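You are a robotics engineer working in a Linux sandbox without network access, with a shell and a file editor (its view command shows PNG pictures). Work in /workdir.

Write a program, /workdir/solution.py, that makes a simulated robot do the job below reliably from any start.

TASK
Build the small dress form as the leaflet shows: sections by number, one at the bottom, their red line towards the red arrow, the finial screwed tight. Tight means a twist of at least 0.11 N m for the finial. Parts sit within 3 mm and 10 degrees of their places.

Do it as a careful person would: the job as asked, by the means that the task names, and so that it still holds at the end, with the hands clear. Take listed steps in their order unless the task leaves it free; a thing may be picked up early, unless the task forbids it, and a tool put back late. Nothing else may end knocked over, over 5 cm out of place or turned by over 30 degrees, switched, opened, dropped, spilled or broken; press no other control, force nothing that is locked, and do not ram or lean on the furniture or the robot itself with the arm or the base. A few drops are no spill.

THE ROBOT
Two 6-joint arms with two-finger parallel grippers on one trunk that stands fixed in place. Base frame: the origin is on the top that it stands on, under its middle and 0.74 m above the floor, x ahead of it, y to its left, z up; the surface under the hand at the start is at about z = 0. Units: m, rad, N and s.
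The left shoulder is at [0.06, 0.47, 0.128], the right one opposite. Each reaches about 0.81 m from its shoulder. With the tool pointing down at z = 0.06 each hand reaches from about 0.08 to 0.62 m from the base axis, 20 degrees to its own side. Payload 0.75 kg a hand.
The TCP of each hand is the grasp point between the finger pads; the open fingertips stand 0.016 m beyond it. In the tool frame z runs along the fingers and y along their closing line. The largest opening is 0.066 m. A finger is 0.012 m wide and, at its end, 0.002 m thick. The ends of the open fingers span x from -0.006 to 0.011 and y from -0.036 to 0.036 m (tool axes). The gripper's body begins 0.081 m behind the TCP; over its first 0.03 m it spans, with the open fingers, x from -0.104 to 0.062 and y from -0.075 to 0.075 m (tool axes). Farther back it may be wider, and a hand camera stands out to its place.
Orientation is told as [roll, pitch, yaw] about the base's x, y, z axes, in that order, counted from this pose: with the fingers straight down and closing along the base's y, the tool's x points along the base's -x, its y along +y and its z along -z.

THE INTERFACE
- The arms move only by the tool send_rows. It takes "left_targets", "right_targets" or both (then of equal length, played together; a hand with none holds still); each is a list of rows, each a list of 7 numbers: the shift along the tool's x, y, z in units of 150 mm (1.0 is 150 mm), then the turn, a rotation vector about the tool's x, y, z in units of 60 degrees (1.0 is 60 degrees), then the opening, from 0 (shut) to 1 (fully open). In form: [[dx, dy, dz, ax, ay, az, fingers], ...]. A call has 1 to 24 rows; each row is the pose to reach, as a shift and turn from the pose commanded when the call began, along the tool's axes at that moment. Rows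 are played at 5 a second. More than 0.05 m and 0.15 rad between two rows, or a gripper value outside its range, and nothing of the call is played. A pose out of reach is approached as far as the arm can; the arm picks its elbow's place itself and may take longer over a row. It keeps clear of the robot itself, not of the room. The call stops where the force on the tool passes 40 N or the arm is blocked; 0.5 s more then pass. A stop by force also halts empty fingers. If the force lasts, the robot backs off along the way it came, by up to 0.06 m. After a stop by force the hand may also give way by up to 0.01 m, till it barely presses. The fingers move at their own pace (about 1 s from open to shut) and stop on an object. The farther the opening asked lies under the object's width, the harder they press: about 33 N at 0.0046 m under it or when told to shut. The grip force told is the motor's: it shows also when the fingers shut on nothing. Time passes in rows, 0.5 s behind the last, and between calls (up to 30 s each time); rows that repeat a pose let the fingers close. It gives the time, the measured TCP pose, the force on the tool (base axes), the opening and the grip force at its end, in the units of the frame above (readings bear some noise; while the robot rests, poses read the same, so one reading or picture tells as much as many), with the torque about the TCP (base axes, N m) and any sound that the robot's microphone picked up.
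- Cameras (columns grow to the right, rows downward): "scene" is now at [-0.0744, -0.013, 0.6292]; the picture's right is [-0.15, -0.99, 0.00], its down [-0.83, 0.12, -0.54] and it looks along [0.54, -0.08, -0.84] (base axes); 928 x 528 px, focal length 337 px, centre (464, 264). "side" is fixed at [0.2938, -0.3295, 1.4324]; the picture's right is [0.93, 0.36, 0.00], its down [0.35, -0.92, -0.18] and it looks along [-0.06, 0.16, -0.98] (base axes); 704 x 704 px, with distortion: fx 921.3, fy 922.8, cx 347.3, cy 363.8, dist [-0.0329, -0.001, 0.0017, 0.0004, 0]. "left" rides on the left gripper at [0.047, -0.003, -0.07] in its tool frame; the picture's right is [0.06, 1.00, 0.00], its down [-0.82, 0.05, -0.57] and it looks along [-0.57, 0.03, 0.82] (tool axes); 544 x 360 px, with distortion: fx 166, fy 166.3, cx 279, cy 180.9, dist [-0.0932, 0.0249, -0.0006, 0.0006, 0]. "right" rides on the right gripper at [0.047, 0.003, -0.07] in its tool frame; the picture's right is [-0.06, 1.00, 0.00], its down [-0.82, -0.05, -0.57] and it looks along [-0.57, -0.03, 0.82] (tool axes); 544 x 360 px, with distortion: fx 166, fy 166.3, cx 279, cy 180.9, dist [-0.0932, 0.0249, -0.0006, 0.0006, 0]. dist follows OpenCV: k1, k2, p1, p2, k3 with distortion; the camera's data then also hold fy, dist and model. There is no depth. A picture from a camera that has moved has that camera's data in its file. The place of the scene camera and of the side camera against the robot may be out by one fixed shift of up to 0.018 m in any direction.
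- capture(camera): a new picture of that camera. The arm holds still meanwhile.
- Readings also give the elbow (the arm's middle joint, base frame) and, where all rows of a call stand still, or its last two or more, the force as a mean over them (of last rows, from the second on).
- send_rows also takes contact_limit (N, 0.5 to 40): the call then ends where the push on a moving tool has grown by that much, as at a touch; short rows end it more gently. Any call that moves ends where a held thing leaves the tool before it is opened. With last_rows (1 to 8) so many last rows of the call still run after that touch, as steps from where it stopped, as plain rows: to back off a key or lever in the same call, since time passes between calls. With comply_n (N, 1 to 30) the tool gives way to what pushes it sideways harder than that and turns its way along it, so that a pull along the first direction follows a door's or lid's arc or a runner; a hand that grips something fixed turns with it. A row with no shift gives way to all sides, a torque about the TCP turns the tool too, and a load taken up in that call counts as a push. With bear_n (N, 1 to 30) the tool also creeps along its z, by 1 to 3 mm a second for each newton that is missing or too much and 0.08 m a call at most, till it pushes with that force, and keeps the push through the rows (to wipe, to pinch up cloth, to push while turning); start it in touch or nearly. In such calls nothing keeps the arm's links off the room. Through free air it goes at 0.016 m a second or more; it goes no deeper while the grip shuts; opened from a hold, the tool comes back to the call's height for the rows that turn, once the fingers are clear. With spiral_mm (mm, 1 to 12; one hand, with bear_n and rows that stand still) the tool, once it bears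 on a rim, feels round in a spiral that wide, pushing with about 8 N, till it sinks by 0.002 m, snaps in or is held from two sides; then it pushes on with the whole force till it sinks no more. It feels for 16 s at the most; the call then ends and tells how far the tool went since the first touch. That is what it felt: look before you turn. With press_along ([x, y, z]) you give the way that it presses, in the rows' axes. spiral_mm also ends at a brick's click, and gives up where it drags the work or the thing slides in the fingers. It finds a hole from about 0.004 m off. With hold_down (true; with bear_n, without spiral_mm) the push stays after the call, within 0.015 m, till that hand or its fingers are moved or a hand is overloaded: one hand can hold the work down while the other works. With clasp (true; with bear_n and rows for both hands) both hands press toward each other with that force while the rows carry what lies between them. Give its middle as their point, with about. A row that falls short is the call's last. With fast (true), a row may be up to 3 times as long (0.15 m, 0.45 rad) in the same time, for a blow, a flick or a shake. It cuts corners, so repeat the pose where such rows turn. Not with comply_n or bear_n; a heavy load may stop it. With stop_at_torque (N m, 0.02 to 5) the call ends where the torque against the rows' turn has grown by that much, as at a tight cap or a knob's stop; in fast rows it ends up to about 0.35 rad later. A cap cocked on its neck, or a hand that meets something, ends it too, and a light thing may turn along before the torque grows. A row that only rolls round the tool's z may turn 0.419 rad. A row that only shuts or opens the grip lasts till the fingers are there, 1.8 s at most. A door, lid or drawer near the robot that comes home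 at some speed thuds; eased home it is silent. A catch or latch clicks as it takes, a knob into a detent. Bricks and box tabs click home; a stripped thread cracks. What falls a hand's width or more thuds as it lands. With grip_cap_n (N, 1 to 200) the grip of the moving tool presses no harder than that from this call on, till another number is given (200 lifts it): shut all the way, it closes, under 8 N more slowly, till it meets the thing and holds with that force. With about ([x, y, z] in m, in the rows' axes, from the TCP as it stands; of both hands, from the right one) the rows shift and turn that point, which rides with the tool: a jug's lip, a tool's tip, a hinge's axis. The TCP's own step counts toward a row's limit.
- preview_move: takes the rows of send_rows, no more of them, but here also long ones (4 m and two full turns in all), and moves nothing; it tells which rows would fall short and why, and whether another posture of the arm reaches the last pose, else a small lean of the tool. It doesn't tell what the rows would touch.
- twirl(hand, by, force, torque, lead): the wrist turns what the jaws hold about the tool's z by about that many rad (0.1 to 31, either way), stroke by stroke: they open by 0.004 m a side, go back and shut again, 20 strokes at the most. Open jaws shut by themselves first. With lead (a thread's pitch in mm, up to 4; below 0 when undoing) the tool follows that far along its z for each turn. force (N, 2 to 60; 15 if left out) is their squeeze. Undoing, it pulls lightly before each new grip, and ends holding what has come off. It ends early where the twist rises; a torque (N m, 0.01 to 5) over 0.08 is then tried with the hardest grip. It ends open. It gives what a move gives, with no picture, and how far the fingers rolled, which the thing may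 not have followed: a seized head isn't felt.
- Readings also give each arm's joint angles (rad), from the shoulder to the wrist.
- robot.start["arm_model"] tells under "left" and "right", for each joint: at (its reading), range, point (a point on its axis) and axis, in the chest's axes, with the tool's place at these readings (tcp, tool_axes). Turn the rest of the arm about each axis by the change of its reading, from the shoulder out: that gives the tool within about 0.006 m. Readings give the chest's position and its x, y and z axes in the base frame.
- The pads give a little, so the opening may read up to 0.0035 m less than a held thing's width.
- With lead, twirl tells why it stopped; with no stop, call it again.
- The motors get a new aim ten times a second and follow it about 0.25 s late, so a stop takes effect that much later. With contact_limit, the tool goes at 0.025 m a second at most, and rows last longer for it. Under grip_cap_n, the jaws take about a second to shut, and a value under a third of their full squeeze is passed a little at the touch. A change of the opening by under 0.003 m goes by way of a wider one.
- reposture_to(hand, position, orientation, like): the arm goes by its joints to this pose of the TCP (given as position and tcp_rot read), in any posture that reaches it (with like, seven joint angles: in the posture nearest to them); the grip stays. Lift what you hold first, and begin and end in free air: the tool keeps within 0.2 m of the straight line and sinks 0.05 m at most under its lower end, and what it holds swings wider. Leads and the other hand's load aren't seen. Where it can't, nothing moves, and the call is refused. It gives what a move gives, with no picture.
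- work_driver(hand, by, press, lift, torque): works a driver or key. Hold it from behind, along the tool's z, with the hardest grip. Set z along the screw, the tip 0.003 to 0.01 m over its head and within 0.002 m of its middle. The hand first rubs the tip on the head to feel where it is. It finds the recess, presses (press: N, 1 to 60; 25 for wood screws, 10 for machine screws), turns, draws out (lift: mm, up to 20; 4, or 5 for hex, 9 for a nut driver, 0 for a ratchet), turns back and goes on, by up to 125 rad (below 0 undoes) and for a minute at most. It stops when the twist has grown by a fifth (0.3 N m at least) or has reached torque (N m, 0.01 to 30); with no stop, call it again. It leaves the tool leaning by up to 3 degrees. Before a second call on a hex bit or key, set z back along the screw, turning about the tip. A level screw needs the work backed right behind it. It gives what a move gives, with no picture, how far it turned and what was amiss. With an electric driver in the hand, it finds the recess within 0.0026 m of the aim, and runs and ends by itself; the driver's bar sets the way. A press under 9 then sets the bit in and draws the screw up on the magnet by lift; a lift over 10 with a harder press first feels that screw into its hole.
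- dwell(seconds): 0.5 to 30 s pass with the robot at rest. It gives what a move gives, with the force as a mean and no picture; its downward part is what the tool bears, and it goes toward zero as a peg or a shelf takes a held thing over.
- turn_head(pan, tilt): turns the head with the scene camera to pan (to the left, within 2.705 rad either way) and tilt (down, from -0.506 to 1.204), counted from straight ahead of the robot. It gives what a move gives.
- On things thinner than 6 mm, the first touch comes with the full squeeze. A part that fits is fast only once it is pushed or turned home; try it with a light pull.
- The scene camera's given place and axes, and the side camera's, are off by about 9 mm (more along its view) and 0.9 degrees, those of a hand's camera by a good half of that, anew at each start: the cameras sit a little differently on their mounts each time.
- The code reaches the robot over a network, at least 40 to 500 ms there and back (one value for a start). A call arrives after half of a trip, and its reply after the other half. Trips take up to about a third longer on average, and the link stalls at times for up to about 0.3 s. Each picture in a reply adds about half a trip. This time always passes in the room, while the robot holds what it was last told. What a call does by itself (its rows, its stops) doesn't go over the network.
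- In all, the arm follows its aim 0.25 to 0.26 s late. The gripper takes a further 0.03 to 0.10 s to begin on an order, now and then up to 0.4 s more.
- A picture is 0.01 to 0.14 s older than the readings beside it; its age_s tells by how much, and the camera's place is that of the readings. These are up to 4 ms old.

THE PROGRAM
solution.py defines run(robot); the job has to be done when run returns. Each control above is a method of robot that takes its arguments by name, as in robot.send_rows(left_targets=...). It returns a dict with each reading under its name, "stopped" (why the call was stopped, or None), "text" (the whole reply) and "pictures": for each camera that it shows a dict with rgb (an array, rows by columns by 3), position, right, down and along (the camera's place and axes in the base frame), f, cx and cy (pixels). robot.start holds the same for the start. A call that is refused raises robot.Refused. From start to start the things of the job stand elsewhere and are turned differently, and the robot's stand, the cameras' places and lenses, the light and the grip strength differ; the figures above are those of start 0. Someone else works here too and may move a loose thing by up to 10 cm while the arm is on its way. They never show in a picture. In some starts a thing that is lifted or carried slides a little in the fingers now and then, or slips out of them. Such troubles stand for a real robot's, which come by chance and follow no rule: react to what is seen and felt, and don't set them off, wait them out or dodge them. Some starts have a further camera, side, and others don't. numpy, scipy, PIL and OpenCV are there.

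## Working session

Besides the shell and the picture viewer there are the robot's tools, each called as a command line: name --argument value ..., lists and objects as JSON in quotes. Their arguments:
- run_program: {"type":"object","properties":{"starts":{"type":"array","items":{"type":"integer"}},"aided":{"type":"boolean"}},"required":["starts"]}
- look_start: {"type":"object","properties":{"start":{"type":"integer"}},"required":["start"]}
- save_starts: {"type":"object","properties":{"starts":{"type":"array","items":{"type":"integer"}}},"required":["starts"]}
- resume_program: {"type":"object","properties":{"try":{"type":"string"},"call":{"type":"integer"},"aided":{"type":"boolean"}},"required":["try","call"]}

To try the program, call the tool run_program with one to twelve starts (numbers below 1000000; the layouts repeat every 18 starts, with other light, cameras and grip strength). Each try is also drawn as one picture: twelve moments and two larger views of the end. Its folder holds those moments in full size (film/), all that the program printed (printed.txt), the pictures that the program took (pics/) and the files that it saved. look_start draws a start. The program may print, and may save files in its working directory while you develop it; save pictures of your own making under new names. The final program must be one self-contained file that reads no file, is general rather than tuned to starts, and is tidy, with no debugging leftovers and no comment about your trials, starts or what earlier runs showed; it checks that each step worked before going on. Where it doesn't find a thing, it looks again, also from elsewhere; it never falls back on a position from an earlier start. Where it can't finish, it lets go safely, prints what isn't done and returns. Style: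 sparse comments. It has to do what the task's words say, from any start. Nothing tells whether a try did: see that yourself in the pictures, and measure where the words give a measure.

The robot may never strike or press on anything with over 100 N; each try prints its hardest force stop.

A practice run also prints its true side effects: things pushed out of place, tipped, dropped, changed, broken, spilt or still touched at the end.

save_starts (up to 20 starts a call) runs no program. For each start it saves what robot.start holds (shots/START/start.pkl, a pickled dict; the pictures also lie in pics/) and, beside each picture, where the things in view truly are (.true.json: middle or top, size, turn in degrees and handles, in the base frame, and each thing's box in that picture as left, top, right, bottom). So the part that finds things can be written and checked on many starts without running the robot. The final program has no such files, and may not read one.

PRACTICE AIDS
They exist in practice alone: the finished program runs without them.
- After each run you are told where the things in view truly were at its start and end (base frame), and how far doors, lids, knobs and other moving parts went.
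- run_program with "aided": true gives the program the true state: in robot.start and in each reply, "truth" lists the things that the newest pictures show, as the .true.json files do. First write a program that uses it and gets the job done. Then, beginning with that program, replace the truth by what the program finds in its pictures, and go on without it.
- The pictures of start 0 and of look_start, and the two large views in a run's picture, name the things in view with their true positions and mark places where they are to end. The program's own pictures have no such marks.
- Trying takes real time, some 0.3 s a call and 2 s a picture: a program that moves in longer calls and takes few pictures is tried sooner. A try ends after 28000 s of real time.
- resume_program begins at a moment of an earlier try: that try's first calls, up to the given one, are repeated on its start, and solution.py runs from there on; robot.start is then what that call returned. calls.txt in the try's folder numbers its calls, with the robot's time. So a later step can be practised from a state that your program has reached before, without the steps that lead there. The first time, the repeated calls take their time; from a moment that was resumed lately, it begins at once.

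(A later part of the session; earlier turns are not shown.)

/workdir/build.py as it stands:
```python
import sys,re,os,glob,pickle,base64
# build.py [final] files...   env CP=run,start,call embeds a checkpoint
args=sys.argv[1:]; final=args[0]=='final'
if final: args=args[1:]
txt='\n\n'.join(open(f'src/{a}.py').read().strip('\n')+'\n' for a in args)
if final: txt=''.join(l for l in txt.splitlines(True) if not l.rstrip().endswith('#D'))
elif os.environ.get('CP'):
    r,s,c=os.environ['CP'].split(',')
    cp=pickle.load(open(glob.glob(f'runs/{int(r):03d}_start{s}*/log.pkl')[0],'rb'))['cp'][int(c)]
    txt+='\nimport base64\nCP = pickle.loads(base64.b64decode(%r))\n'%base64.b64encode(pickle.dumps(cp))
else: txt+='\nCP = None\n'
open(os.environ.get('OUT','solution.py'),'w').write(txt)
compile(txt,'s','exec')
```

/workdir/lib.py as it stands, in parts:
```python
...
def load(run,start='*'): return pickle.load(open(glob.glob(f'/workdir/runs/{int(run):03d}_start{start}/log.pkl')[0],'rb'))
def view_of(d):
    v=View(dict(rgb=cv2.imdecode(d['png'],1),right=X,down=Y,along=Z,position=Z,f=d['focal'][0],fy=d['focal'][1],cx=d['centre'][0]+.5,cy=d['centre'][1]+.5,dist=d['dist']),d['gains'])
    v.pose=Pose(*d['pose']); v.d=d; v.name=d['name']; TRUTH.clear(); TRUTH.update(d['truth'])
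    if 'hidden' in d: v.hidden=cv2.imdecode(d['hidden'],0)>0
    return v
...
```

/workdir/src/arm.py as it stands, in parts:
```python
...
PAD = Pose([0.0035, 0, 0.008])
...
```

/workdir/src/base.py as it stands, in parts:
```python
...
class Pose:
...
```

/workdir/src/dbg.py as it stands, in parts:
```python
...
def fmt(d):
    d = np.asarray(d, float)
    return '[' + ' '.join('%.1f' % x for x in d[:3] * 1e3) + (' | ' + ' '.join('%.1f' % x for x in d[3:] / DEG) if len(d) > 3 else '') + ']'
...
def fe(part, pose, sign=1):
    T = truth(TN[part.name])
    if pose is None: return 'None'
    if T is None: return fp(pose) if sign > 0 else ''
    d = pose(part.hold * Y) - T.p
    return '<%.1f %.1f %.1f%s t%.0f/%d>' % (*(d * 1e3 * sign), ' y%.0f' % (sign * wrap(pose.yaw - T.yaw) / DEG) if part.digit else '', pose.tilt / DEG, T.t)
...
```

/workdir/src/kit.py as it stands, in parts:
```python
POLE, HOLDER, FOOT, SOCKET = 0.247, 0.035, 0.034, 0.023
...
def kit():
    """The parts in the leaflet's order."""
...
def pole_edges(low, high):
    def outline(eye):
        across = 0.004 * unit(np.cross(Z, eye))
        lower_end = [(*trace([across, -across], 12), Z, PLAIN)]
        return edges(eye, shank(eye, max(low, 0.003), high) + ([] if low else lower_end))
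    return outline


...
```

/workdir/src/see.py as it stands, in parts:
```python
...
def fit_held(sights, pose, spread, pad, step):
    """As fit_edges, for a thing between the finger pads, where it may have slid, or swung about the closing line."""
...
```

```bash
cd /workdir && cat src/job.py
```

```text
LEANS = 42, 48, 56
PITCH, THREAD = 0.001, 0.006
TIGHT = 0.12
FEELS = (0, 0), (0, 0), (1, 0), (-1, 0), (0, 1), (0, -1)


def grasp(part, turn, lean):
    """A hand pose in the part's frame, from angles in degrees."""
    return tool(part.hold, turn * DEG, lean * DEG) @ PAD.inv


class Job(Bench):
    """The steps of the leaflet."""

    def room_to_fit(self, arm, part, hand):
        """The least room for a hand on the way down to a part's seat."""
        seat = self.seat(part)
        rise = 0.04 if part is self.pole else self.socket.p[2] - SOCKET + POLE + 0.05 - seat.p[2]
        return passable(arm, [raised(seat @ hand, r) for r in np.linspace(0, rise, 6)], self.posts([part, *self.parts[1:]]))

    def fitting_grasp(self, arm, part):
        """The turn and lean with which an arm can bring a part to its seat, or None."""
        turn = 180 * (self.socket.inv(arm.shoulder)[0] > 0)
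        for lean in [54] if part in (self.pole, self.finial) else LEANS:
            if self.room_to_fit(arm, part, grasp(part, turn, lean)) > 0.012:
                return turn, lean

    def can_pick(self, arm, part, hand, room=0.003):
        return passable(arm, [hand, raised(hand, 0.025), raised(hand, 0.05)], self.posts([part])) > room

    def free_spots(self, arm, part, axes):
        """Poses in which the part would rest on the board, turned about the vertical from some axes."""
        posts, height = self.posts([part]) + self.strays, MAT - (part.cloud @ axes[2]).min()
        spots = [Pose([x, y * arm.side, height], rot(Z * turn * DEG) @ axes) for x in np.arange(-0.09, 0.1, 0.03)
                 for y in np.arange(-0.06, 0.37, 0.03) for turn in range(-180, 180, 20)]
        best = Pose(self.socket.p + Y * arm.side * 0.15, axes)
        spots.sort(key=lambda spot: norm((spot - best) * [1, 1, 0, 0, 0, 0.12]))
        return (spot for spot in spots if distance(spot(part.cloud), posts).min() > 0.015)

    def grasps(self, arm, part, pose, leans):
        """The grasps with which an arm can lift a part from a pose, as (turn, hand pose in the part's frame)."""
        sideways = np.arctan2(pose.R[2, 1], pose.R[2, 0]) / DEG
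        turns = ((0, 180) if part.digit else range(0, 360, 90) if part is self.pole else
                 (sideways, sideways + 180) if pose.tilt > 10 * DEG else range(0, 360, 15))
        for lean in leans:
            hands = [(turn, grasp(part, turn, lean)) for turn in turns]
            for turn, hand in sorted(hands, key=lambda h: norm(arm.joints(pose @ h[1])[[3, 5]])):
                if self.can_pick(arm, part, pose @ hand):
                    yield turn, hand

    def plans(self, part):
        """Ways to get on with a part, as (action, arm, hand pose in the part's frame, where to take it or None)."""
        arms = sorted(self.arms, key=lambda arm: norm(arm.shoulder - part.pose.p))
        for arm in arms:
            fitting = self.fitting_grasp(arm, part)
            if not fitting:
                continue
            if part.pose.tilt < 4 * DEG:
                for turn, hand in self.grasps(arm, part, part.pose, sorted({fitting[1], LEANS[-1]})):
                    if turn == fitting[0] or not part.digit:
                        yield self.pick, arm, hand, None
            spots = (spot for spot in self.free_spots(arm, part, self.socket.R)
                     if part is not self.pole and self.can_pick(arm, part, spot @ grasp(part, *fitting), 0.01))
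            spots = list(itertools.islice(spots, 12))
            for turn, hand in self.grasps(arm, part, part.pose, (0, 15, -15, 30, -34, 45, -45, 56)):
                swivel = upright(0 * Z, 0 if part.digit else (fitting[0] - turn) * DEG)
                spot = next((spot for spot in spots if self.can_pick(arm, part, spot @ swivel @ hand)), None)
                if spot:
                    yield self.pick, arm, hand, spot @ swivel
        leans = (90, -90, 70, -70, 110, -110) if part.pose.tilt > 0.8 else (0, 15, -15, 30, -34, 45)
        for arm in arms:
            for turn, hand in self.grasps(arm, part, part.pose, leans):
                spot = self.resting_spot(arm, part, hand)
                if spot:
                    yield self.pick, arm, hand, spot
        if part.digit:
            yield from self.drags(arms[0], part)

    def drags(self, arm, part):
        """Plans to draw a section that no hand can grip into the open, with a fingertip in its hole."""
        posts, points = self.posts([part]), part.pose(part.cloud)
        least = min(distance(points, posts).min(), 0.004) - 0.001
        for length, angle in itertools.product((0.04, 0.07, 0.1), range(0, 360, 30)):
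            step = length * rot(Z * angle * DEG)[0]
            if (distance(np.linspace(points, points + step, 6), posts).min() < least
                    or part.pose.p[2] < part.height / 2 + 0.003 and floor(points + step).any()
                    or not all(any(self.grasps(arm, part, part.pose + step * share, (0, 30))) for share in (0.5, 1))):
                continue
            hands = [tool(part.pose(part.mark) - 0.006 * Z, heading * DEG, lean * DEG) @ Pose([corner, 0, 0.016]).inv
                     for lean, corner in ((30, 0.0085), (-30, -0.002)) for heading in range(0, 360, 30)]
            for hand in sorted(hands, key=lambda hand: -hand.R[:, 2] @ step):
                if passable(arm, [raised(hand, 0.05), hand, hand + step, raised(hand + step, 0.05)], posts) > 0:
                    yield self.drag, arm, part.pose.inv @ hand, part.pose + step

    def resting_spot(self, arm, part, hand):
        """Where a hand can lay a part down: upright if the hand holds it from above, else tipped or on its side."""
        axes = upright(0 * Z, -arm.side * 90 * DEG - np.arctan2(-hand.R[0, 1], hand.R[1, 1])).R
        excess = np.pi - hand.tilt - LEANS[-1] * DEG
        hinge = unit(np.cross(Z, axes @ hand.R[:, 2]))
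        if part is self.pole or excess > 12 * DEG and not part.digit:
            axes = rot(hinge * np.pi / 2) @ axes
            axes = rot(Z * (arm.side * np.pi / 2 - np.arctan2(axes[1, 2], axes[0, 2]))) @ axes
        elif excess > 0:
            axes = rot(hinge * excess) @ axes
        return next((spot for spot in self.free_spots(arm, part, axes)
                     if self.can_pick(arm, part, off_floor(spot @ hand))), None)

    def fetch(self, part):
        """Takes a part up as it must be held at the pole, setting it down to grip it anew where needed."""
        for _ in range(8):
            if not part.pose:
                self.search(part)
            before = part.pose
            for action, arm, hand, spot in itertools.islice(self.plans(part), 60):
                self.park(but=arm)
                target = before @ hand
                with contextlib.suppress(Trouble):
                    route = self.route(arm, target + self.approach(part, target) * -0.05)
                    if arm.reaches(route, [target, target + 0.005 * unit(arm.shoulder - target.p), target]):
                        break
                note('rejected', arm.name, 'lean %.0f' % (180 - hand.tilt / DEG))  #D
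            else:
                raise Lost(f'no hand can get at the {part.name}')
            note('plan', part.name, fp(part.pose), arm.name, 'lean %.0f' % (180 - hand.tilt / DEG), action.__name__, fp(spot))  #D
            arm.sweep(route)
            self.inspect(arm, part)
            if (part.pose and norm((part.pose - before) * [1, 1, 1, 0.06, 0.06, 0.06]) < 0.012
                    and self.can_pick(arm, part, part.pose @ hand, -0.002)):
                action(arm, part, hand, spot)
                if arm.load:
                    return arm
        raise Trouble(f'the {part.name} could not be gripped')

    def approach(self, part, target):
        """The way that a hand comes at a part: level at the standing pole, else from above."""
        return unit(target.R[:, 2] * [1, 1, 0]) if part is self.pole and part.pose.tilt < 0.5 else -Z

    def pick(self, arm, part, hand, spot):
        target = off_floor(part.pose @ hand)
        way = self.approach(part, target)
        arm.line(target + way * -0.028, speed=0.06)
        arm.settle(target + way * -0.028, 0.002 if part.digit else 0.004, way=way)
        arm.line(target, speed=0.04, free=False)
        if (target.p - arm.pose.p) @ way > 0.007:
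            state(arm, 'blocked', fmt(target - arm.pose))  #D
            raise Trouble(f'the fingers do not get round the {part.name}')
        arm.settle(target, 0.002, way=way)
        arm.grip(0, grip_cap_n=200)
        miss = (part.pose(hand.p) - arm.pose.p) @ target.R
        arm.load, arm.in_hand, part.pose = part, hand.inv + miss * [1, 0, 1], None
        note('gripped %.1f' % (arm.gap * 1e3), fmt(miss), fe(part, arm.held))  #D
        if not arm.holding:
            raise Trouble(f'the grip on the {part.name} failed')
        arm.line(raised(arm.pose, 0.05), speed=0.06, rest=0)
        fault(self, 'lifted', arm, part)  #D
        if spot:
            self.set_down(arm, spot)

    def drag(self, arm, part, hand, spot):
        target, step = part.pose @ hand, (spot.p - part.pose.p) * [1, 1, 0]
        arm.grip(0.001)
        arm.line(raised(target, 0.015), speed=0.06)
        arm.settle(raised(target, 0.015), 0.002)
        part.pose = None
        arm.line(target, target + step, speed=0.025, free=False)
        note('dragged', ft(TN[part.name]), arm.force)  #D
        arm.line(raised(target + step, 0.06))
        arm.grip(OPEN)

    def let_go(self, arm, pose):
        arm.grip(OPEN)
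        part, arm.load = arm.load, None
        part.pose, part.last_seen, part.views = pose, pose or part.last_seen, []

    def set_down(self, arm, spot):
        target = off_floor(spot @ arm.in_hand.inv)
        self.go(arm, raised(target, 0.035), rest=1)
        arm.line(raised(target, -0.003), speed=0.04, free=False)
        note('set down', fmt(arm.held - spot), fe(arm.load, arm.held))  #D
        if (arm.pose - target)[2] > 0.008:
            self.strays.append(footprint(arm.load, spot))
            raise Trouble(f'the {arm.load.name} does not come down on the board')
        self.let_go(arm, spot)
        arm.line(raised(target, 0.05), rest=0)

    def face(self, arm, part):
        """Counts the turn of a held part that has no front from the side on which the arm stands."""
        turn = np.arctan2(-arm.in_hand.R[1, 0], arm.in_hand.R[1, 1])
        arm.in_hand = arm.in_hand @ upright(0 * Z, turn - self.fitting_grasp(arm, part)[0] * DEG)

    def measure_hold(self, arm):
        """Measures how a part sits in the fingers; gives the scene camera's view."""
        part, own, scene = arm.load, arm.look(), self.scene()
        LOG['views'][-1]['what'] = LOG['views'][-2]['what'] = ('above', part.name); LOG['views'][-1]['held'] = arm.held.p, arm.held.R  #D
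        if part is self.pole:
            end, ends = Pose(-Z * POLE / 2), [(own, pole_edges(0, 0.045)), (scene, pole_edges(0.003, 0.045))]
            quality, seen = fit_held([*ends, (scene, pole_edges(0.08, POLE))], arm.held @ end,
                                     [0.002, 0.004, 0.004, 0.02, 0.02, 0], arm.pose @ PAD, 2)
            seen = seen @ end.inv
        else:
            quality, seen = fit_held([(own, part.outline), (scene, part.outline)], arm.held,
                                     [0.001, 0.003, 0.003, 0.06, 0.02, 0.03], arm.pose @ PAD, 10)
            seen = alike(part, seen, arm.held)
        note('in hand %.2f' % quality, fmt(seen - arm.held), 'err', fe(part, seen), 'gap %.1f' % (arm.gap * 1e3))  #D
        if not arm.holding or quality < 0.22:
            raise Trouble(f'the {part.name} is not to be seen in the fingers')
        arm.in_hand = arm.pose.inv @ seen
        return scene

    def check_hold(self, arm):
        """As measure_hold, and makes sure that the part can still be fitted as it is held."""
        part, scene = arm.load, self.measure_hold(arm)
        self.watch_foot(scene)
        slid = norm((arm.in_hand.inv @ PAD).p - part.hold) > 0.008 or arm.held.tilt > 10 * DEG
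        if slid and part is not self.pole or self.room_to_fit(arm, part, arm.in_hand.inv) < 0.002:
            raise Trouble(f'the {part.name} has slipped in the fingers')
        return scene

    def plant(self, arm):
        end = lambda: arm.in_hand @ Pose(-Z * POLE / 2)
        depth = lambda: (self.socket - arm.pose @ end())[2]
        self.go(arm, raised(self.socket, 0.04) @ end().inv, rest=0)
        for x, y in FEELS:
            arm.line(raised(self.socket, 0.025) @ end().inv)
            self.check_hold(arm)
            if arm.held.tilt > 4 * DEG:
                continue
            mouth = self.socket + np.array([x, y, 0]) * 0.0012
            arm.line(raised(mouth, 0.015) @ end().inv, raised(mouth, 0.005) @ end().inv, speed=0.03)
            arm.settle(raised(mouth, 0.004), 0.0008, end())
            arm.line(raised(mouth, -0.01) @ end().inv, speed=0.015, free=False)
            state(arm, 'probe', fmt(arm.pose @ end() - self.socket))  #D
            if depth() > 0.004:
                arm.line(raised(mouth, -SOCKET - 0.005) @ end().inv, speed=0.02, free=False)
                state(arm, 'push', fmt(arm.pose @ end() - self.socket))  #D
                if depth() > SOCKET - 0.007:
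                    return
        raise Trouble('the pole does not go into the foot')

    def find_tip(self, views):
        """The pole's upper end; the pole has some play in the foot."""
        foot, top = raised(self.socket, -SOCKET), self.built[-1]
        low = 0.04 if top is self.pole else self.seat(top).p[2] + top.height / 2 + 0.002 - foot.p[2]
        if low > POLE - 0.02:
            return np.r_[top.pose.p[:2], foot.p[2] + POLE]
        quality, pose = fit_edges([(view, pole_edges(low, POLE - 0.002)) for view in views], foot, [0, 0, 0, 0.02, 0.02, 0])
        T = truth('pole')  #D
        if T: note('tip %.2f' % quality, fmt(pose(Z * POLE) - self.socket.p), 'err', fmt(pose(Z * POLE) - (2 * T.p - [-0.05, 0, 0.02])))  #D
        return pose(Z * POLE)

    def thread(self, arm, part, depth):
        """Sets a part over the pole's tip and lowers it by some depth."""
        over = raised(self.socket, POLE - SOCKET + part.height / 2)
        at = lambda rise: raised(over, rise) @ arm.in_hand.inv
        self.go(arm, at(0.012 + part.width / 2))
        for x, y in FEELS:
            view = self.check_hold(arm)
            over.p[:2] = self.find_tip(self.pole.views + [view])[:2] + np.array([x, y]) * 0.002
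            self.pole.views = []
            arm.line(at(0.014), at(0.006), speed=0.05)
            arm.settle(raised(over, 0.005), 0.0008 if part is self.finial else 0.0013, arm.in_hand)
            arm.line(at(-0.012), speed=0.02, free=False)
            note('probe', fmt(arm.held - over), arm.force, fe(part, arm.held))  #D
            if depth > 0.01 and (arm.held - over)[2] < -0.005:
                arm.line(at(-depth - 0.006), speed=0.03, free=False)
                note('probe', fmt(arm.held - over), arm.force, fe(part, arm.held))  #D
            if (arm.held - over)[2] < -depth:
                return
            arm.line(at(0.012 + part.width / 2), speed=0.05)
        raise Trouble(f'the {part.name} does not go onto the pole')

    def stack(self, arm, part):
        self.thread(arm, part, 0.022 if part.height > 0.02 else 0.005)
        seat = self.seat(part)
        arm.line(raised(seat, 0.007) @ arm.in_hand.inv, speed=0.06, free=False)
        note('low', fmt(arm.held - seat), arm.force, fe(part, arm.held))  #D
        if (arm.held - seat)[2] > 0.02:
            raise Trouble(f'the {part.name} sticks on the pole')
        arm.settle(raised(seat, 0.005), 0.001, arm.in_hand)
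        arm.line(raised(seat, -0.003) @ arm.in_hand.inv, speed=0.02, free=False)
        note('seated', fmt(arm.held - seat), arm.force, fe(part, arm.held))  #D

    def back_off(self, arm):
        arm.line(arm.pose + (0.015 * Z - 0.075 * unit(arm.pose.R[:, 2] * [1, 1, 0])), rest=0)

    def fit(self, part):
        rise = THREAD * (part is self.finial)
        if not part.pose and self.seated(part, rise):
            return
        arm = self.fetch(part)
        if not part.digit:
            self.face(arm, part)
        if part is self.pole:
            self.plant(arm)
        elif part is self.finial:
            self.thread(arm, part, 0.003)
        else:
            self.stack(arm, part)
        self.let_go(arm, raised(self.seat(part), rise))
        self.back_off(arm)
        if not self.seated(part, rise):
            raise Trouble(f'the {part.name} is not in its place')

    def stance(self):
        """The arm that can swing farthest round the finial, its middle heading, and the swing to each side."""
        ball, posts = self.finial.pose(self.finial.hold), self.posts([self.pole, self.finial])
        for swing, arm in itertools.product(np.array([50, 40, 30, 20]) * DEG, self.arms[::-1]):
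            middle = np.arctan2(*(ball - arm.shoulder)[1::-1])
            hands = [tool(ball, middle + angle, 54 * DEG) @ PAD.inv for angle in np.linspace(-swing, swing, 9)]
            if passable(arm, hands, posts) > 0:
                return arm, middle, swing
        raise Lost('no hand can turn the finial')

    def screw(self, offset, turning):
        """Turns the finial till the wrist feels the twist twice running; then two squeezes centre it."""
        arm, middle, reach = self.stance()
        ball = self.seat(self.finial)(self.finial.hold) + offset
        rise = np.clip(self.finial.pose(self.finial.hold)[2] - ball[2], 0.001, 0.001 + THREAD)
        at = lambda angle: tool(ball + Z * rise, middle + angle, 54 * DEG) @ PAD.inv
        drift, stops = np.zeros(3), 0

        def swing(end, step=0.125, **options):
            start = wrap(arm.pose.yaw + np.pi - middle)
            angles = np.linspace(start, end, int(abs(end - start) / step) + 2)[1:]
            arm.follow([arm.joints(arm.reading_for(at(a) + drift * (reach - a) / (2 * reach))) for a in angles], **options)

        def regrip(angle, within):
            arm.grip(0.042)
            swing(angle, rest=1)
            arm.settle(at(angle), within)
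            arm.grip(0, grip_cap_n=24)
            if abs(arm.gap - self.finial.width) > 0.005:
                raise Trouble('the fingers have missed the finial')

        self.park(but=arm)
        self.go(arm, raised(at(0), 0.035))
        arm.look()
        arm.line(at(0), speed=0.05)
        for _ in range(28 * turning):
            regrip(reach, 0.0015)
            rise = max(rise - PITCH * reach / np.pi, 0.001)
            try:
                swing(-reach, 0.06 if stops else 0.125, rest=0, free=False, stop_at_torque=TIGHT)
                drift, stops = np.clip(drift + 0.5 * (at(-reach).p - arm.pose.p), -0.005, 0.005), 0
            except Stopped:
                if 'torque' not in str(arm.reply['stopped']):
                    raise
                stops += 1
            note('stroke', _, stops, '%.0f' % (wrap(arm.pose.yaw + np.pi - middle) / DEG), fmt((arm.pose @ PAD).p - ball - Z * rise), '%.2f' % arm.torque[2], *[ft(n)[6:-8] for n in ('finial', 'pole', 'foot')])  #D
            if stops == 2:
                break
        drift = np.zeros(3)
        for angle in 0.8 * reach, -0.8 * reach:
            regrip(angle, 0.0008)
            note('squeeze', fmt((arm.pose @ PAD).p - ball - Z * rise), ft('finial'), ft('pole'))  #D
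        arm.grip(OPEN)
        self.back_off(arm)
        return stops == 2 or not turning

    def tighten(self):
        offset, tight = np.zeros(3), False
        for _ in range(4):
            if self.finial not in self.built:
                self.fit(self.finial)
            tight = self.screw(offset, not tight)
            if self.seated(self.finial):
                miss = self.finial.pose.p - self.seat(self.finial).p
                tight = tight and miss[2] < 0.0025
                if tight and norm(miss[:2]) < 0.0018:
                    return
                offset -= 0.6 * miss * [1, 1, 0]
        raise Lost('the finial is not tight and upright')

    def recover(self):
        """Frees the hands, laying what they hold on the board, and has a fresh look."""
        for arm in self.arms if self.socket else []:
            at_pole = norm((arm.pose.p - self.socket.p)[:2]) < 0.03
            if arm.holding:
                top = self.socket.p[2] + (POLE if self.built else 0.03) * at_pole
                arm.line(raised(arm.pose, max(top - arm.held(arm.load.cloud)[:, 2].min(), 0.01)), speed=0.06)
                with contextlib.suppress(Trouble):
                    self.measure_hold(arm)
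                spot = self.resting_spot(arm, arm.load, arm.in_hand.inv)
                if not spot:
                    raise Lost(f'there is no room to lay the {arm.load.name} down')
                self.set_down(arm, spot)
                continue
            if arm.load or arm.opening < 1:
                arm.grip(OPEN)
            if at_pole or arm.load is self.pole:
                self.back_off(arm)
            if arm.pose.p[2] < 0.1:
                arm.line(raised(arm.pose, 0.05))
            arm.load = None
        self.park()
        if self.built and not self.seated(self.built[-1]):
            print('The last part is no longer in its place.')

    def persist(self, step, *arguments):
        """Tries a step till it works, tidying up after each failure."""
        for attempt in range(6):
            try:
                if attempt:
                    self.recover()
                if self.arms: checkpoint(self, arguments[0].name if arguments else step.__name__)  #D
                return step(*arguments)
            except Lost:
                raise
            except Trouble as trouble:
                print(f'Trying again: {trouble}.')
                note('TROUBLE', ft(TN[arguments[0].name]) if arguments else '')  #D
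        raise Lost('it went wrong too often')


def run(robot):
    robot = Spy(robot)  #D
    job = Job(robot)
    if CP: job = restore(robot, CP); job.begin = lambda: 0  #D
    try:
        job.persist(job.begin)
        for part in job.parts:
            if part in job.built: continue  #D
            job.persist(job.fit, part)
        job.persist(job.tighten)
        print('The dress form is built and its finial is tight.')
    except (Trouble, robot.Refused) as trouble:
        for _ in range(3):
            with contextlib.suppress(Trouble, robot.Refused):
                job.recover()
                break
        missing = [f'fitting the {part.name}' for part in job.parts if part not in job.built]
        print(f'Stopped because {trouble}. Not done: {", ".join(missing + ["tightening the finial"])}.')
    note('END', *[p.name[:2] + fe(p, job.seat(p), -1) for p in job.parts], ft('foot'))  #D
```

```bash
cd /workdir && cat lib.py ev.py dry.py sub.py
```

```text
import pickle,glob,json,os,sys
for _f in os.environ.get('SRC','base dbg arm kit see plan bench job').split(): exec(compile(open(f'/workdir/src/{_f}.py').read(),f'/workdir/src/{_f}.py','exec'))
np.set_printoptions(precision=2,suppress=True,linewidth=200)
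class Fake:
    def __init__(s,n=0): s.start=pickle.load(open(f'/workdir/shots/{n}/start.pkl','rb'))
def load(run,start='*'): return pickle.load(open(glob.glob(f'/workdir/runs/{int(run):03d}_start{start}/log.pkl')[0],'rb'))
def view_of(d):
    v=View(dict(rgb=cv2.imdecode(d['png'],1),right=X,down=Y,along=Z,position=Z,f=d['focal'][0],fy=d['focal'][1],cx=d['centre'][0]+.5,cy=d['centre'][1]+.5,dist=d['dist']),d['gains'])
    v.pose=Pose(*d['pose']); v.d=d; v.name=d['name']; TRUTH.clear(); TRUTH.update(d['truth'])
    if 'hidden' in d: v.hidden=cv2.imdecode(d['hidden'],0)>0
    return v
def save(n,a):
    a=np.clip(a,0,255).astype(np.uint8); cv2.imwrite('/workdir/v/'+n+'.png',np.ascontiguousarray(a[...,::-1]) if a.ndim==3 else a)
def tile(ims,cols):
    ims=[a if a.ndim==3 else np.dstack([a]*3) for a in ims]
    H=max(a.shape[0] for a in ims);W=max(a.shape[1] for a in ims)
    ims=[np.pad(a,((0,H-a.shape[0]),(0,W-a.shape[1]),(0,0))) for a in ims]
    while len(ims)%cols: ims.append(ims[0]*0)
    return np.vstack([np.hstack(ims[i:i+cols]) for i in range(0,len(ims),cols)])
def plane(v,P,ext,res,ticks=0.01):
    a,b=np.meshgrid(np.arange(ext[0],ext[1],res),np.arange(ext[3],ext[2],-res))
    uv=v.project(P(np.stack([a,b,a*0],-1))).astype(np.float32)
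    im=np.clip(cv2.remap(v.rgb,uv[...,0],uv[...,1],cv2.INTER_CUBIC),0,255)
    if ticks:
        m=(np.abs(wrap(a,ticks))<res*.99)&(np.abs(wrap(b,ticks))<res*.99); im[m]=[0,255,255]
        im[(np.abs(a)<res*2)&(np.abs(b)<res*2)]=[255,0,0]
    return im
def crop(v,p,r,size=380,gamma=1,pts=None):
    u=v.project(np.array(p,float)); k=size/(2*r)
    im=cv2.warpAffine(v.rgb,np.array([[k,0,size/2-k*u[0]],[0,k,size/2-k*u[1]]]),(size,size),flags=cv2.INTER_CUBIC)
    im=(np.clip(im,0,255)/255)**gamma*255
    if pts is not None:
        for q in (v.project(pts)-u)*k+size/2:
            if np.abs(q).max()<5000: cv2.circle(im,(int(round(q[0])),int(round(q[1]))),1,(255,0,255),-1)
    return np.ascontiguousarray(im[::-1,::-1]) if v.name!='scene' else im
from lib import *
K=kit()
def err(p,P):
    T=true_pose(p);t=truth(TN[p.name]).t
    return (P.p-T.p)*1e3, wrap(P.yaw-T.yaw)/DEG*bool(p.digit), P.tilt/DEG-t
if __name__=='__main__':
  for d in load(0)['views']:
    if d['name']!='scene' or d['start'] not in list(map(int,sys.argv[1:])): continue
    v=view_of(d);t=time.time();F=find_parts(v,K[1:],[post([-.05,0],[-.05,0],.068,.025),post([.07,.16],[.07,.16],.02,.044)]);o=[]
    for p in K[1:]:
        if p not in F: o.append('MISS');continue
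        q,P=F[p];e,y,tl=err(p,P)
        riv=max([f[0] for f in LOG['fits'] if f[3]!=p.name and norm(f[1]-P.p)<.02]+[0]);els=max([f[0] for f in LOG['fits'] if f[3]==p.name and min(norm(f[1]-true_pose(k).p) for k in K[1:])>.03]+[0])
        o.append('%.0f/%.0f/%.0f'%(q*100,riv*100,els*100)+('' if norm(e)<4 and abs(y)<6 and abs(tl)<8 else ' BAD%s %.0f %.0f'%(e.round(),y,tl)))
    print(d['start'],'%.0fs'%(time.time()-t),' '.join(o))
# offline planner test: real first scene picture (arms may hide parts -> truth fills in), perfect arm
from lib import *
import lib
def truths(s):
    T={}
    for f in glob.glob(f'/workdir/shots/{s}/**/*.true.json',recursive=True)+glob.glob(f'/workdir/shots/{s+18}/**/*.true.json',recursive=True):
        j=json.load(open(f)); j=j if isinstance(j,list) else j.get('things',j)
        for t in j: T[t['name']]=t
    return T
def send(self,aims,**o):
    for a,b in zip([self.aim]+aims,aims):
        d=a-b
        assert norm(d[:3])<0.05 and norm(d[3:])<0.15,(d,)
    self.aim=self.read=aims[-1]; CLOCK[0]+=len(aims)*.2+.8; CLOCK[1]+=1
    self.gap=self.opening*OPEN or CUR[0].width-.001
CUR=[None];OUT=[]
def note(*a):
    if a[0]=='plan': OUT.append('%s:%s%s%s'%(a[1][0]+a[1][-1],a[3][0],a[4][5:],'' if a[6]=='None' else '>' if a[5]=='pick' else 'DRAG'))
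    if 'route' in a[0]: OUT.append('(sf%.0f)'%(a[1]*1e3))
    if a[0] in('rejected','TROUBLE'): OUT.append(a[0])
def make(s):
    TRUTH.clear();TRUTH.update(truths(s%18));CLOCK[:]=0,0
    f=Fake(s);j=Job(f);j.base=base=Pose([*-np.array(TRUTH['dress form kit board']['centre'][:2]),0])
    j.socket, j.holder = upright([-0.05, 0, 0.043], -90 * DEG), upright([0.07, 0.16, MAT])
    T=truth('leaflet'); j.leaflet=slope(T([.21,-.0965,0]),T([-.21,-.0965,0]))
    j.arms=[Arm(f,n,base) for n in('left','right')]
    for p in j.parts:
        p.pose=true_pose(p)
        t=truth(TN[p.name]).t*DEG
        if t>0:
            out=X*np.sign(p.pose.p[0]) if abs(p.pose.p[0])-.14>abs(p.pose.p[1])-.43 else Y*np.sign(p.pose.p[1])
            p.pose=Pose(p.pose.p,rot(np.cross(Z,out)*t)@p.pose.R)
    return j
def patch():
    Arm.send=send; lib.DEAD_BAND*=0; lib.note=note; lib.checkpoint=lambda *a:0
    Arm.look=lambda *a,**k:None; Arm.reaches=lambda *a:True; Job.scene=lambda *a:None; Job.inspect=Job.survey=Job.watch_foot=lambda *a:None; lib.fit_held=lambda s,p,*a:lib.fit_edges(s,p)
    od=Job.drag
    def drag(self,arm,part,hand,spot): od(self,arm,part,hand,spot); part.pose=spot
    Job.drag=drag
    lib.fit_edges=lambda s,p,*a,**k:([o(np.array([.1,.05,.3])) for _,o in s] and 1,p); LOG['views']+=[{},{}]
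if __name__=='__main__':
  patch()
  for s in map(int,sys.argv[1:]):
    j=make(s); OUT.clear(); t0=time.time()
    if os.environ.get('MOVE'):
        rng=np.random.default_rng(s)
        for p in j.parts[1:]:
            for _ in range(50):
                P=p.pose+np.r_[rng.uniform(-.07,.07,2),0,0,0,rng.uniform(-3,3)]; c=P(p.cloud); fl=floor(c)
                if p.pose.tilt<.01 and fl.min()==fl.max() and distance(c,j.posts([p])+[post(a.shoulder,a.shoulder,.11,1) for a in j.arms]).min()>.008: P.p[2]=fl[0]+p.height/2; p.pose=P; break
    try:
        j.park()
        for a in j.arms[::-1]: j.park(a); j.calibrate(a)
        for p in j.parts: CUR[0]=p; w=fp(p.pose); j.persist(j.fit,p)
        OUT.append('%s%.0f'%(j.stance()[0].name,j.stance()[2]/DEG)); j.screw(np.zeros(3),s==0)
    except Trouble as e: OUT.append(str(e)+w)
    print(s,' '.join(OUT),'%.0fs cpu %.0f'%(CLOCK[0],time.time()-t0))
def sub(f,a,b):
    f='/workdir/src/'+f+'.py' if '.' not in f else f
    s=open(f).read(); assert s.count(a)==1,(f,a,s.count(a)); open(f,'w').write(s.replace(a,b))
```

```bash
cd /workdir && export OMP_NUM_THREADS=1 && (timeout 500 python3 ev.py 0 1 2 3 4 5 6 7 8 > o1 & timeout 500 python3 ev.py 9 10 11 12 13 14 15 16 17 > o2; wait; cat o1 o2)
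```

```text
0 13s 68/56/35 62/45/20 57/44/22 61/45/22 60/39/24 60/43/18 64/49/21 61/33/29 68/0/43 80/38/41
1 16s 75/64/40 70/45/26 72/51/23 68/45/22 70/48/24 78/46/23 66/52/22 63/34/28 78/0/49 84/55/40
2 12s 78/63/36 68/46/17 68/46/0 67/47/0 69/48/15 68/48/14 62/47/0 63/34/20 74/0/44 81/56/39 BAD[-6.  1.  0.] 0 -1
3 10s 72/56/33 64/44/0 63/46/0 61/41/0 53/39/0 64/44/0 66/49/0 63/35/0 67/0/42 77/51/45
4 10s 72/50/35 62/46/0 62/42/0 61/42/0 65/43/0 64/44/0 60/44/0 62/33/0 70/0/41 77/50/39 BAD[-5. -0. -1.] 0 -0
5 12s 63/46/34 56/44/19 68/51/17 66/44/17 70/49/18 66/46/17 69/53/18 67/34/21 74/25/46 82/43/38
6 9s 70/60/32 65/42/0 63/42/0 65/42/0 65/42/0 66/41/0 60/52/0 59/28/0 68/0/35 38/26/33 BAD[-2.  9.  5.] -0 -11
7 9s 59/50/33 57/43/23 63/45/19 56/40/21 62/43/24 59/47/17 65/49/17 60/29/28 68/0/39 80/41/36
8 11s 67/50/36 70/48/27 67/49/23 68/46/24 62/42/28 68/46/20 68/53/21 63/32/36 79/25/44 78/38/39
9 12s 63/45/36 65/48/0 50/38/0 65/41/0 64/45/0 58/43/0 58/47/0 58/30/0 45/0/45 BAD[ 184. -271.   -9.] -0 0 79/40/42
10 12s 68/51/35 57/41/0 69/48/0 69/41/0 62/43/0 68/45/0 70/49/0 65/32/15 76/0/39 76/38/39
11 13s 79/67/34 67/49/23 61/48/23 65/47/20 68/48/22 64/48/21 71/56/21 64/34/31 74/0/42 79/40/39
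12 12s 79/61/34 68/50/20 66/48/17 67/46/17 69/46/17 66/47/17 67/49/18 66/34/19 76/0/45 80/43/37
13 10s 76/62/33 67/46/0 66/48/0 67/41/0 61/39/0 66/43/0 67/50/0 64/31/0 73/0/42 49/30/38 BAD[ 2. -1. -2.] -0 90
14 10s 35/43/35 BAD[234. 831. -14.] -0 90 63/45/0 56/42/0 61/41/0 63/42/0 62/41/0 64/46/0 60/28/0 68/0/40 44/35/44 BAD[369. 783.  -2.] 0 90
15 12s 76/62/34 59/47/24 68/51/23 63/45/22 62/41/23 68/47/21 67/51/20 61/34/33 62/0/41 79/44/40
16 14s 76/55/35 62/43/24 64/46/20 70/45/24 63/42/26 71/50/21 72/54/19 65/34/30 60/0/43 85/44/44
17 7s 67/51/31 62/42/0 63/44/0 62/40/0 65/41/0 60/42/0 61/43/0 52/25/0 61/0/45 75/35/33
```

```bash
cd /workdir && export OMP_NUM_THREADS=1 && cat > t8.py <<'E'
from lib import *
K=kit()
for s in map(int,sys.argv[2:]):
    L=load(int(sys.argv[1]),s); V=L['views']; out=[]
    for i,d in enumerate(V):
        if d.get('what',[0])[0]=='above' and 'held' in d:
            part=[p for p in K if p.name==d['what'][1]][0]
            own=view_of(V[i-1]); scene=view_of(d); held=Pose(*d['held']); pad=Pose(*V[i-1]['tcp'])@PAD
            t=time.time()
            if part.name=='pole':
                end, ends = Pose(-Z * POLE / 2), [(own, pole_edges(0, 0.045)), (scene, pole_edges(0.003, 0.045))]
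                q, seen = fit_held([*ends, (scene, pole_edges(0.08, POLE))], held @ end,[0.002, 0.004, 0.004, 0.02, 0.02, 0], pad, 2); seen=seen@end.inv
            else:
                q, seen = fit_held([(own, part.outline), (scene, part.outline)], held,[0.001, 0.003, 0.003, 0.06, 0.02, 0.03], pad, 10)
            print(s,i,part.name,'%.2f'%q,fmt(seen-held),fe(part,seen),'%.1fs'%(time.time()-t))
E
(python3 t8.py 19 7 6 > o1 & python3 t8.py 19 8 12 > o2; wait; cat o1 o2)
```

```text
7 25 spacer 0.53 [0.2 0.0 -0.6 | 0.1 -0.2 -0.2] <1.0 -0.2 -0.6 t0/0> 0.8s
7 31 section 1 0.41 [-0.4 -1.2 0.3 | 0.4 0.6 0.5] <0.6 -0.5 0.6 y2 t1/1> 0.7s
7 37 section 2 0.38 [0.4 -0.2 0.3 | -1.7 0.5 1.0] <0.3 -0.3 1.0 y1 t2/0> 0.7s
7 42 section 3 0.42 [0.3 -1.1 0.1 | 0.8 0.7 0.3] <0.8 -0.4 -0.4 y1 t1/0> 0.7s
7 47 section 4 0.36 [-1.1 0.5 2.6 | -3.8 0.3 -2.7] <-1.0 0.2 2.0 y-1 t3/1> 0.7s
7 52 section 5 0.40 [0.1 -4.6 2.8 | -30.7 0.4 0.3] <1.4 -0.3 -1.0 y0 t32/32> 0.7s
7 55 section 5 0.51 [0.1 -1.6 1.8 | -0.2 -2.1 -0.5] <0.6 -0.8 -0.1 y1 t3/3> 0.8s
7 61 section 6 0.45 [0.5 0.5 0.7 | 0.2 0.6 1.5] <0.1 -0.4 -0.4 y2 t0/1> 0.8s
7 67 section 7 0.41 [-0.2 -1.8 0.7 | -1.9 0.3 -0.7] <1.7 -1.7 -0.9 y-2 t3/1> 0.9s
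7 72 neck piece 0.38 [-0.0 0.9 0.6 | -0.5 -0.3 -0.0] <0.2 0.6 -1.0 t1/2> 0.6s
7 77 finial 0.48 [0.1 -0.3 -0.3 | -0.6 -0.0 0.1] <1.8 -1.3 -0.5 t2/2> 0.8s
6 27 spacer 0.51 [0.3 -0.1 -0.5 | 1.7 0.0 0.2] <2.0 -0.1 -0.7 t1/179> 0.8s
6 33 section 1 0.34 [0.0 -0.0 -0.1 | -0.0 0.4 -0.8] <1.7 0.1 0.4 y0 t0/0> 0.8s
6 39 section 2 0.42 [0.3 -1.5 3.3 | -0.3 0.5 1.2] <1.3 0.3 0.4 y3 t1/1> 0.9s
6 44 section 3 0.35 [0.2 -0.7 0.1 | -0.3 0.5 0.5] <1.6 -0.4 -0.7 y0 t1/1> 0.8s
6 50 section 4 0.34 [-1.3 0.5 12.3 | -5.9 1.1 -3.0] <0.1 -1.2 1.1 y-2 t6/3> 0.8s
6 53 section 4 0.42 [0.2 1.2 0.8 | -0.2 -0.1 1.2] <0.5 0.1 0.1 y2 t0/1> 0.7s
6 59 section 5 0.43 [-0.1 -0.0 -0.3 | -0.2 0.1 -0.0] <1.6 -0.5 -0.2 y-0 t1/1> 0.8s
8 23 spacer 0.58 [0.4 0.6 0.3 | 1.0 -1.1 -0.3] <1.2 -0.5 -0.5 t1/2> 0.7s
8 29 section 1 0.37 [-0.3 -0.8 0.5 | 0.1 0.3 -0.4] <0.3 -0.4 0.4 y0 t1/1> 0.7s
8 35 section 2 0.47 [-0.2 1.5 -0.8 | -0.7 1.7 0.7] <0.4 0.4 0.3 y1 t2/2> 0.7s
8 40 section 3 0.33 [0.4 -0.1 0.5 | 0.0 0.0 -0.9] <-0.1 -0.4 -0.4 y-1 t0/1> 0.7s
8 45 section 4 0.44 [-0.3 0.5 -0.1 | -0.1 0.3 1.4] <1.0 0.0 -0.6 y2 t2/2> 0.7s
8 50 section 5 0.50 [-0.1 -1.1 0.8 | -0.4 0.5 -0.5] <0.6 -0.9 -0.3 y-0 t1/1> 0.7s
8 55 section 6 0.46 [0.3 0.4 0.3 | 0.3 0.3 2.7] <1.5 0.3 -0.3 y3 t1/1> 0.8s
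8 62 section 7 0.38 [-2.0 -1.5 -1.4 | 0.3 -3.0 0.1] <0.9 0.1 -0.6 y-1 t3/4> 0.9s
8 67 neck piece 0.43 [-0.0 -0.3 -0.2 | -0.7 0.4 0.1] <0.4 0.7 -0.6 t0/0> 0.6s
8 72 finial 0.52 [0.7 -0.2 -0.0 | 2.0 -1.0 0.3] <1.0 -0.0 -0.4 t2/1> 0.8s
12 28 spacer 0.55 [1.3 -0.3 0.0 | 0.5 -0.0 -0.3] <-0.1 -0.9 0.9 t1/2> 0.8s
12 33 section 1 0.37 [2.0 0.2 -1.4 | 1.9 0.7 1.9] <3.0 0.1 -1.6 y2 t1/2> 0.7s
12 39 section 2 0.47 [-0.1 -0.1 -0.2 | -0.4 -0.6 1.0] <0.7 0.4 0.4 y2 t1/1> 0.8s
12 44 section 3 0.38 [0.2 -0.3 0.8 | 0.2 0.4 1.1] <0.0 -0.2 0.1 y1 t0/1> 0.8s
12 50 section 4 0.45 [-0.3 1.5 2.2 | -0.6 1.8 0.2] <1.0 -0.1 -0.1 y2 t2/2> 0.8s
12 55 section 5 0.48 [0.2 -0.9 -0.1 | 0.3 0.8 -0.6] <1.5 -0.9 0.5 y-1 t1/1> 0.8s
12 60 section 6 0.53 [0.2 0.6 0.0 | 0.1 -0.0 0.5] <1.2 -0.2 -0.3 y1 t1/1> 0.8s
12 66 section 7 0.38 [-0.3 -0.0 -0.1 | 0.1 -0.2 0.8] <1.0 0.2 -0.0 y-1 t1/1> 0.9s
12 71 neck piece 0.41 [0.1 0.5 0.1 | 0.1 0.2 0.1] <1.7 -0.1 -0.9 t1/1> 0.7s
12 77 finial 0.51 [0.2 1.4 -0.9 | 2.7 0.2 -0.2] <1.4 -1.1 -0.2 t2/1> 1.0s
```

```bash
cd /workdir && python3 build.py base dbg arm kit see plan bench job x0 && cp -r src old/src_021
```

```text
(no output)
```

run_program --starts '[6,10,0,2,3,4,5,9,11,13,14,15]' --aided true

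```text
start 6: the program ran to its end; ended at 1422 s after 626 calls; force stops 0; side effects: none; picture: runs/021_start6/film.png
truly, at the start (base frame, m): wooden spacer middle [0.448, -0.203, 0.015], turned 87.0 degrees; thigh section middle [0.322, -0.172, 0.02], turned 65.0 degrees; hip section middle [0.237, 0.193, 0.02], turned 101.0 degrees; belly section middle [0.38, -0.045, 0.02], turned -156.0 degrees; waist section middle [0.338, 0.426, 0.02], turned -5.0 degrees; rib section middle [0.237, -0.312, 0.02], turned 51.0 degrees; bust section middle [0.131, 0.33, 0.018], turned 41.0 degrees; shoulder section middle [0.214, -0.149, 0.02], turned 83.0 degrees; neck piece middle [0.416, 0.382, 0.018], turned 102.0 degrees; square pole middle [0.352, 0.21, 0.133], turned -90.0 degrees; finial middle [0.336, -0.411, 0.013], turned 176.0 degrees; dress form kit board middle [0.282, 0.05, 0.022], turned -90.0 degrees; form foot middle [0.232, 0.05, 0.026], turned -90.0 degrees; dress form leaflet middle [0.54, 0.12, 0.133], turned -91.0 degrees
truly, at the end (base frame, m): wooden spacer middle [0.23, 0.021, 0.063], turned -176.0 degrees; thigh section middle [0.231, 0.02, 0.094], turned -126.0 degrees; hip section middle [0.231, 0.021, 0.116], turned -126.0 degrees; belly section middle [0.23, 0.021, 0.138], turned -128.0 degrees; waist section middle [0.228, 0.023, 0.16], turned -127.0 degrees; rib section middle [0.226, 0.025, 0.181], turned -127.0 degrees; bust section middle [0.226, 0.024, 0.203], turned -127.0 degrees; shoulder section middle [0.229, 0.022, 0.225], turned -126.0 degrees; neck piece middle [0.23, 0.022, 0.245], turned 49.0 degrees; square pole middle [0.23, 0.022, 0.143], turned -126.0 degrees; finial middle [0.229,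 0.022, 0.272], turned -66.0 degrees
.0 y-4 t0/0> se<-0.8 -1.1 -0.0 y-6 t0/0> se<-1.4 0.1 0.0 y-5 t0/0> se<-0.7 0.4 -1.0 y-5 t0/0> se<-1.1 -0.4 -1.0 y-5 t0/0> se<-1.2 -0.5 -1.0 y-4 t0/0> ne<-0.6 -0.2 -1.0 t0/0> fi<-1.6 -0.2 1.0 t0/0> (true [-52.0 -28.0 26.0] yaw -123 tilt 0)
                                                                                                                                                                                                                                                          
                                                                                                                                                                                                                                                          
                                                                                                                                                                                                                                                          
                                                                                                                                                                                                                                                          
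                                                                                                                                                                                                                                                          
                                                                                                                                                                                                                                                          
                                                                                                                                                                                                                                                          
                                                                                                                                                                                                                                                          
                                                                                                                                                                                                                                                          
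.

start 10: the program ran to its end; ended at 1180 s after 673 calls; force stops 0; side effects: none; picture: runs/021_start10/film.png
truly, at the start (base frame, m): wooden spacer middle [0.389, -0.416, 0.015], turned 4.0 degrees; thigh section middle [0.487, -0.288, 0.017], turned -136.0 degrees; hip section middle [0.234, 0.183, 0.02], turned -166.0 degrees; belly section middle [0.393, -0.163, 0.02], turned 18.0 degrees; waist section middle [0.434, 0.324, 0.02], turned 46.0 degrees; rib section middle [0.267, -0.259, 0.02], turned -7.0 degrees; bust section middle [0.261, 0.346, 0.02], turned -10.0 degrees; shoulder section middle [0.262, -0.105, 0.02], turned -80.0 degrees; neck piece middle [0.223, 0.416, 0.018], turned 166.0 degrees; square pole middle [0.402, 0.21, 0.133], turned -90.0 degrees; finial middle [0.341, -0.326, 0.025], turned -7.0 degrees; form foot middle [0.282, 0.05, 0.026], turned -90.0 degrees; dress form kit board middle [0.332, 0.05, 0.022], turned -90.0 degrees; dress form leaflet middle [0.605, 0.077, 0.133], turned -89.0 degrees
truly, at the end (base frame, m): wooden spacer middle [0.337, -0.071, 0.024], turned 1.0 degrees; thigh section middle [0.488, -0.288, 0.017], turned -135.0 degrees; hip section middle [0.234, 0.183, 0.02], turned -166.0 degrees; belly section middle [0.393, -0.163, 0.02], turned 18.0 degrees; waist section middle [0.434, 0.324, 0.02], turned 46.0 degrees; rib section middle [0.267, -0.258, 0.02], turned -7.0 degrees; bust section middle [0.261, 0.346, 0.02], turned -10.0 degrees; shoulder section middle [0.262, -0.105, 0.02], turned -80.0 degrees; neck piece middle [0.223, 0.416, 0.018], turned 166.0 degrees; square pole middle [0.282, 0.05, 0.143], turned -90.0 degrees; finial middle [0.341, -0.326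, 0.025], turned -7.0 degrees
0 y108 t0/0> se<153.7 273.7 -140.0 y136 t0/0> se<-10.1 -308.3 -162.0 y83 t0/0> se<-16.6 295.7 -184.0 y80 t0/0> se<-19.2 -155.3 -206.0 y10 t0/0> ne<-58.7 365.7 -228.0 t0/0> fi<59.3 -376.3 -246.0 t0/0> (true [-50.0 0.0 26.0] yaw -90 tilt 0)
                                                                                                                                                                                                                                                          
                                                                                                                                                                                                                                                          
                                                                                                                                                                                                                                                          
                                                                                                                                                                                                                                                          
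                                                                                                                                                                                                                                                          
                                                                                                                                                                                                                                                          
                                                                                                                                                                                                                                                          
                                                                                                                                                                                                                                                          
                                                                                                                                                                                                                                                          
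.

start 0: the program ran to its end; ended at 1033 s after 464 calls; force stops 0; side effects: none; picture: runs/021_start0/film.png
truly, at the start (base frame, m): wooden spacer middle [0.147, -0.269, 0.02], turned -94.0 degrees; thigh section middle [0.353, -0.309, 0.02], turned -165.0 degrees; hip section middle [0.188, 0.165, 0.019], turned -109.0 degrees; belly section middle [0.392, -0.155, 0.02], turned -165.0 degrees; waist section middle [0.438, 0.346, 0.02], turned 123.0 degrees; rib section middle [0.228, -0.353, 0.02], turned -130.0 degrees; bust section middle [0.333, 0.217, 0.02], turned 100.0 degrees; shoulder section middle [0.217, -0.165, 0.02], turned 132.0 degrees; neck piece middle [0.46, 0.145, 0.018], turned -14.0 degrees; square pole middle [0.402, 0.16, 0.133], turned -90.0 degrees; finial middle [0.221, -0.479, 0.016], turned 179.0 degrees; form foot middle [0.282, 0.0, 0.026], turned -90.0 degrees; dress form kit board middle [0.332, 0.0, 0.022], turned -90.0 degrees; dress form leaflet middle [0.616, 0.04, 0.133], turned -86.0 degrees
truly, at the end (base frame, m): wooden spacer middle [0.283, -0.001, 0.063], turned 24.0 degrees; thigh section middle [0.285, -0.001, 0.094], turned -93.0 degrees; hip section middle [0.285, -0.001, 0.116], turned -92.0 degrees; belly section middle [0.283, -0.001, 0.138], turned -93.0 degrees; waist section middle [0.281, -0.001, 0.16], turned -94.0 degrees; rib section middle [0.278, -0.001, 0.181], turned -93.0 degrees; bust section middle [0.278, -0.001, 0.203], turned -95.0 degrees; shoulder section middle [0.282, -0.001, 0.225], turned -93.0 degrees; neck piece middle [0.283, -0.002, 0.245], turned -94.0 degrees; square pole middle [0.283, -0.001, 0.143], turned -94.0 degrees; finial middle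 [0.283, -0.001, 0.272], turned 145.0 degrees
.4 0.3 -0.0 y-0 t0/0> se<0.2 0.2 -0.0 y-1 t0/0> se<-0.3 0.2 0.0 y-2 t0/0> se<-0.1 0.1 -1.0 y-1 t0/0> se<-0.6 0.1 -1.0 y-3 t0/0> se<-0.2 0.2 -1.0 y-1 t0/0> ne<0.3 -0.8 -1.0 t0/0> fi<0.3 0.2 1.0 t0/0> (true [-49.0 -1.0 26.0] yaw -92 tilt 0)
                                                                                                                                                                                                                                                          
                                                                                                                                                                                                                                                          
                                                                                                                                                                                                                                                          
                                                                                                                                                                                                                                                          
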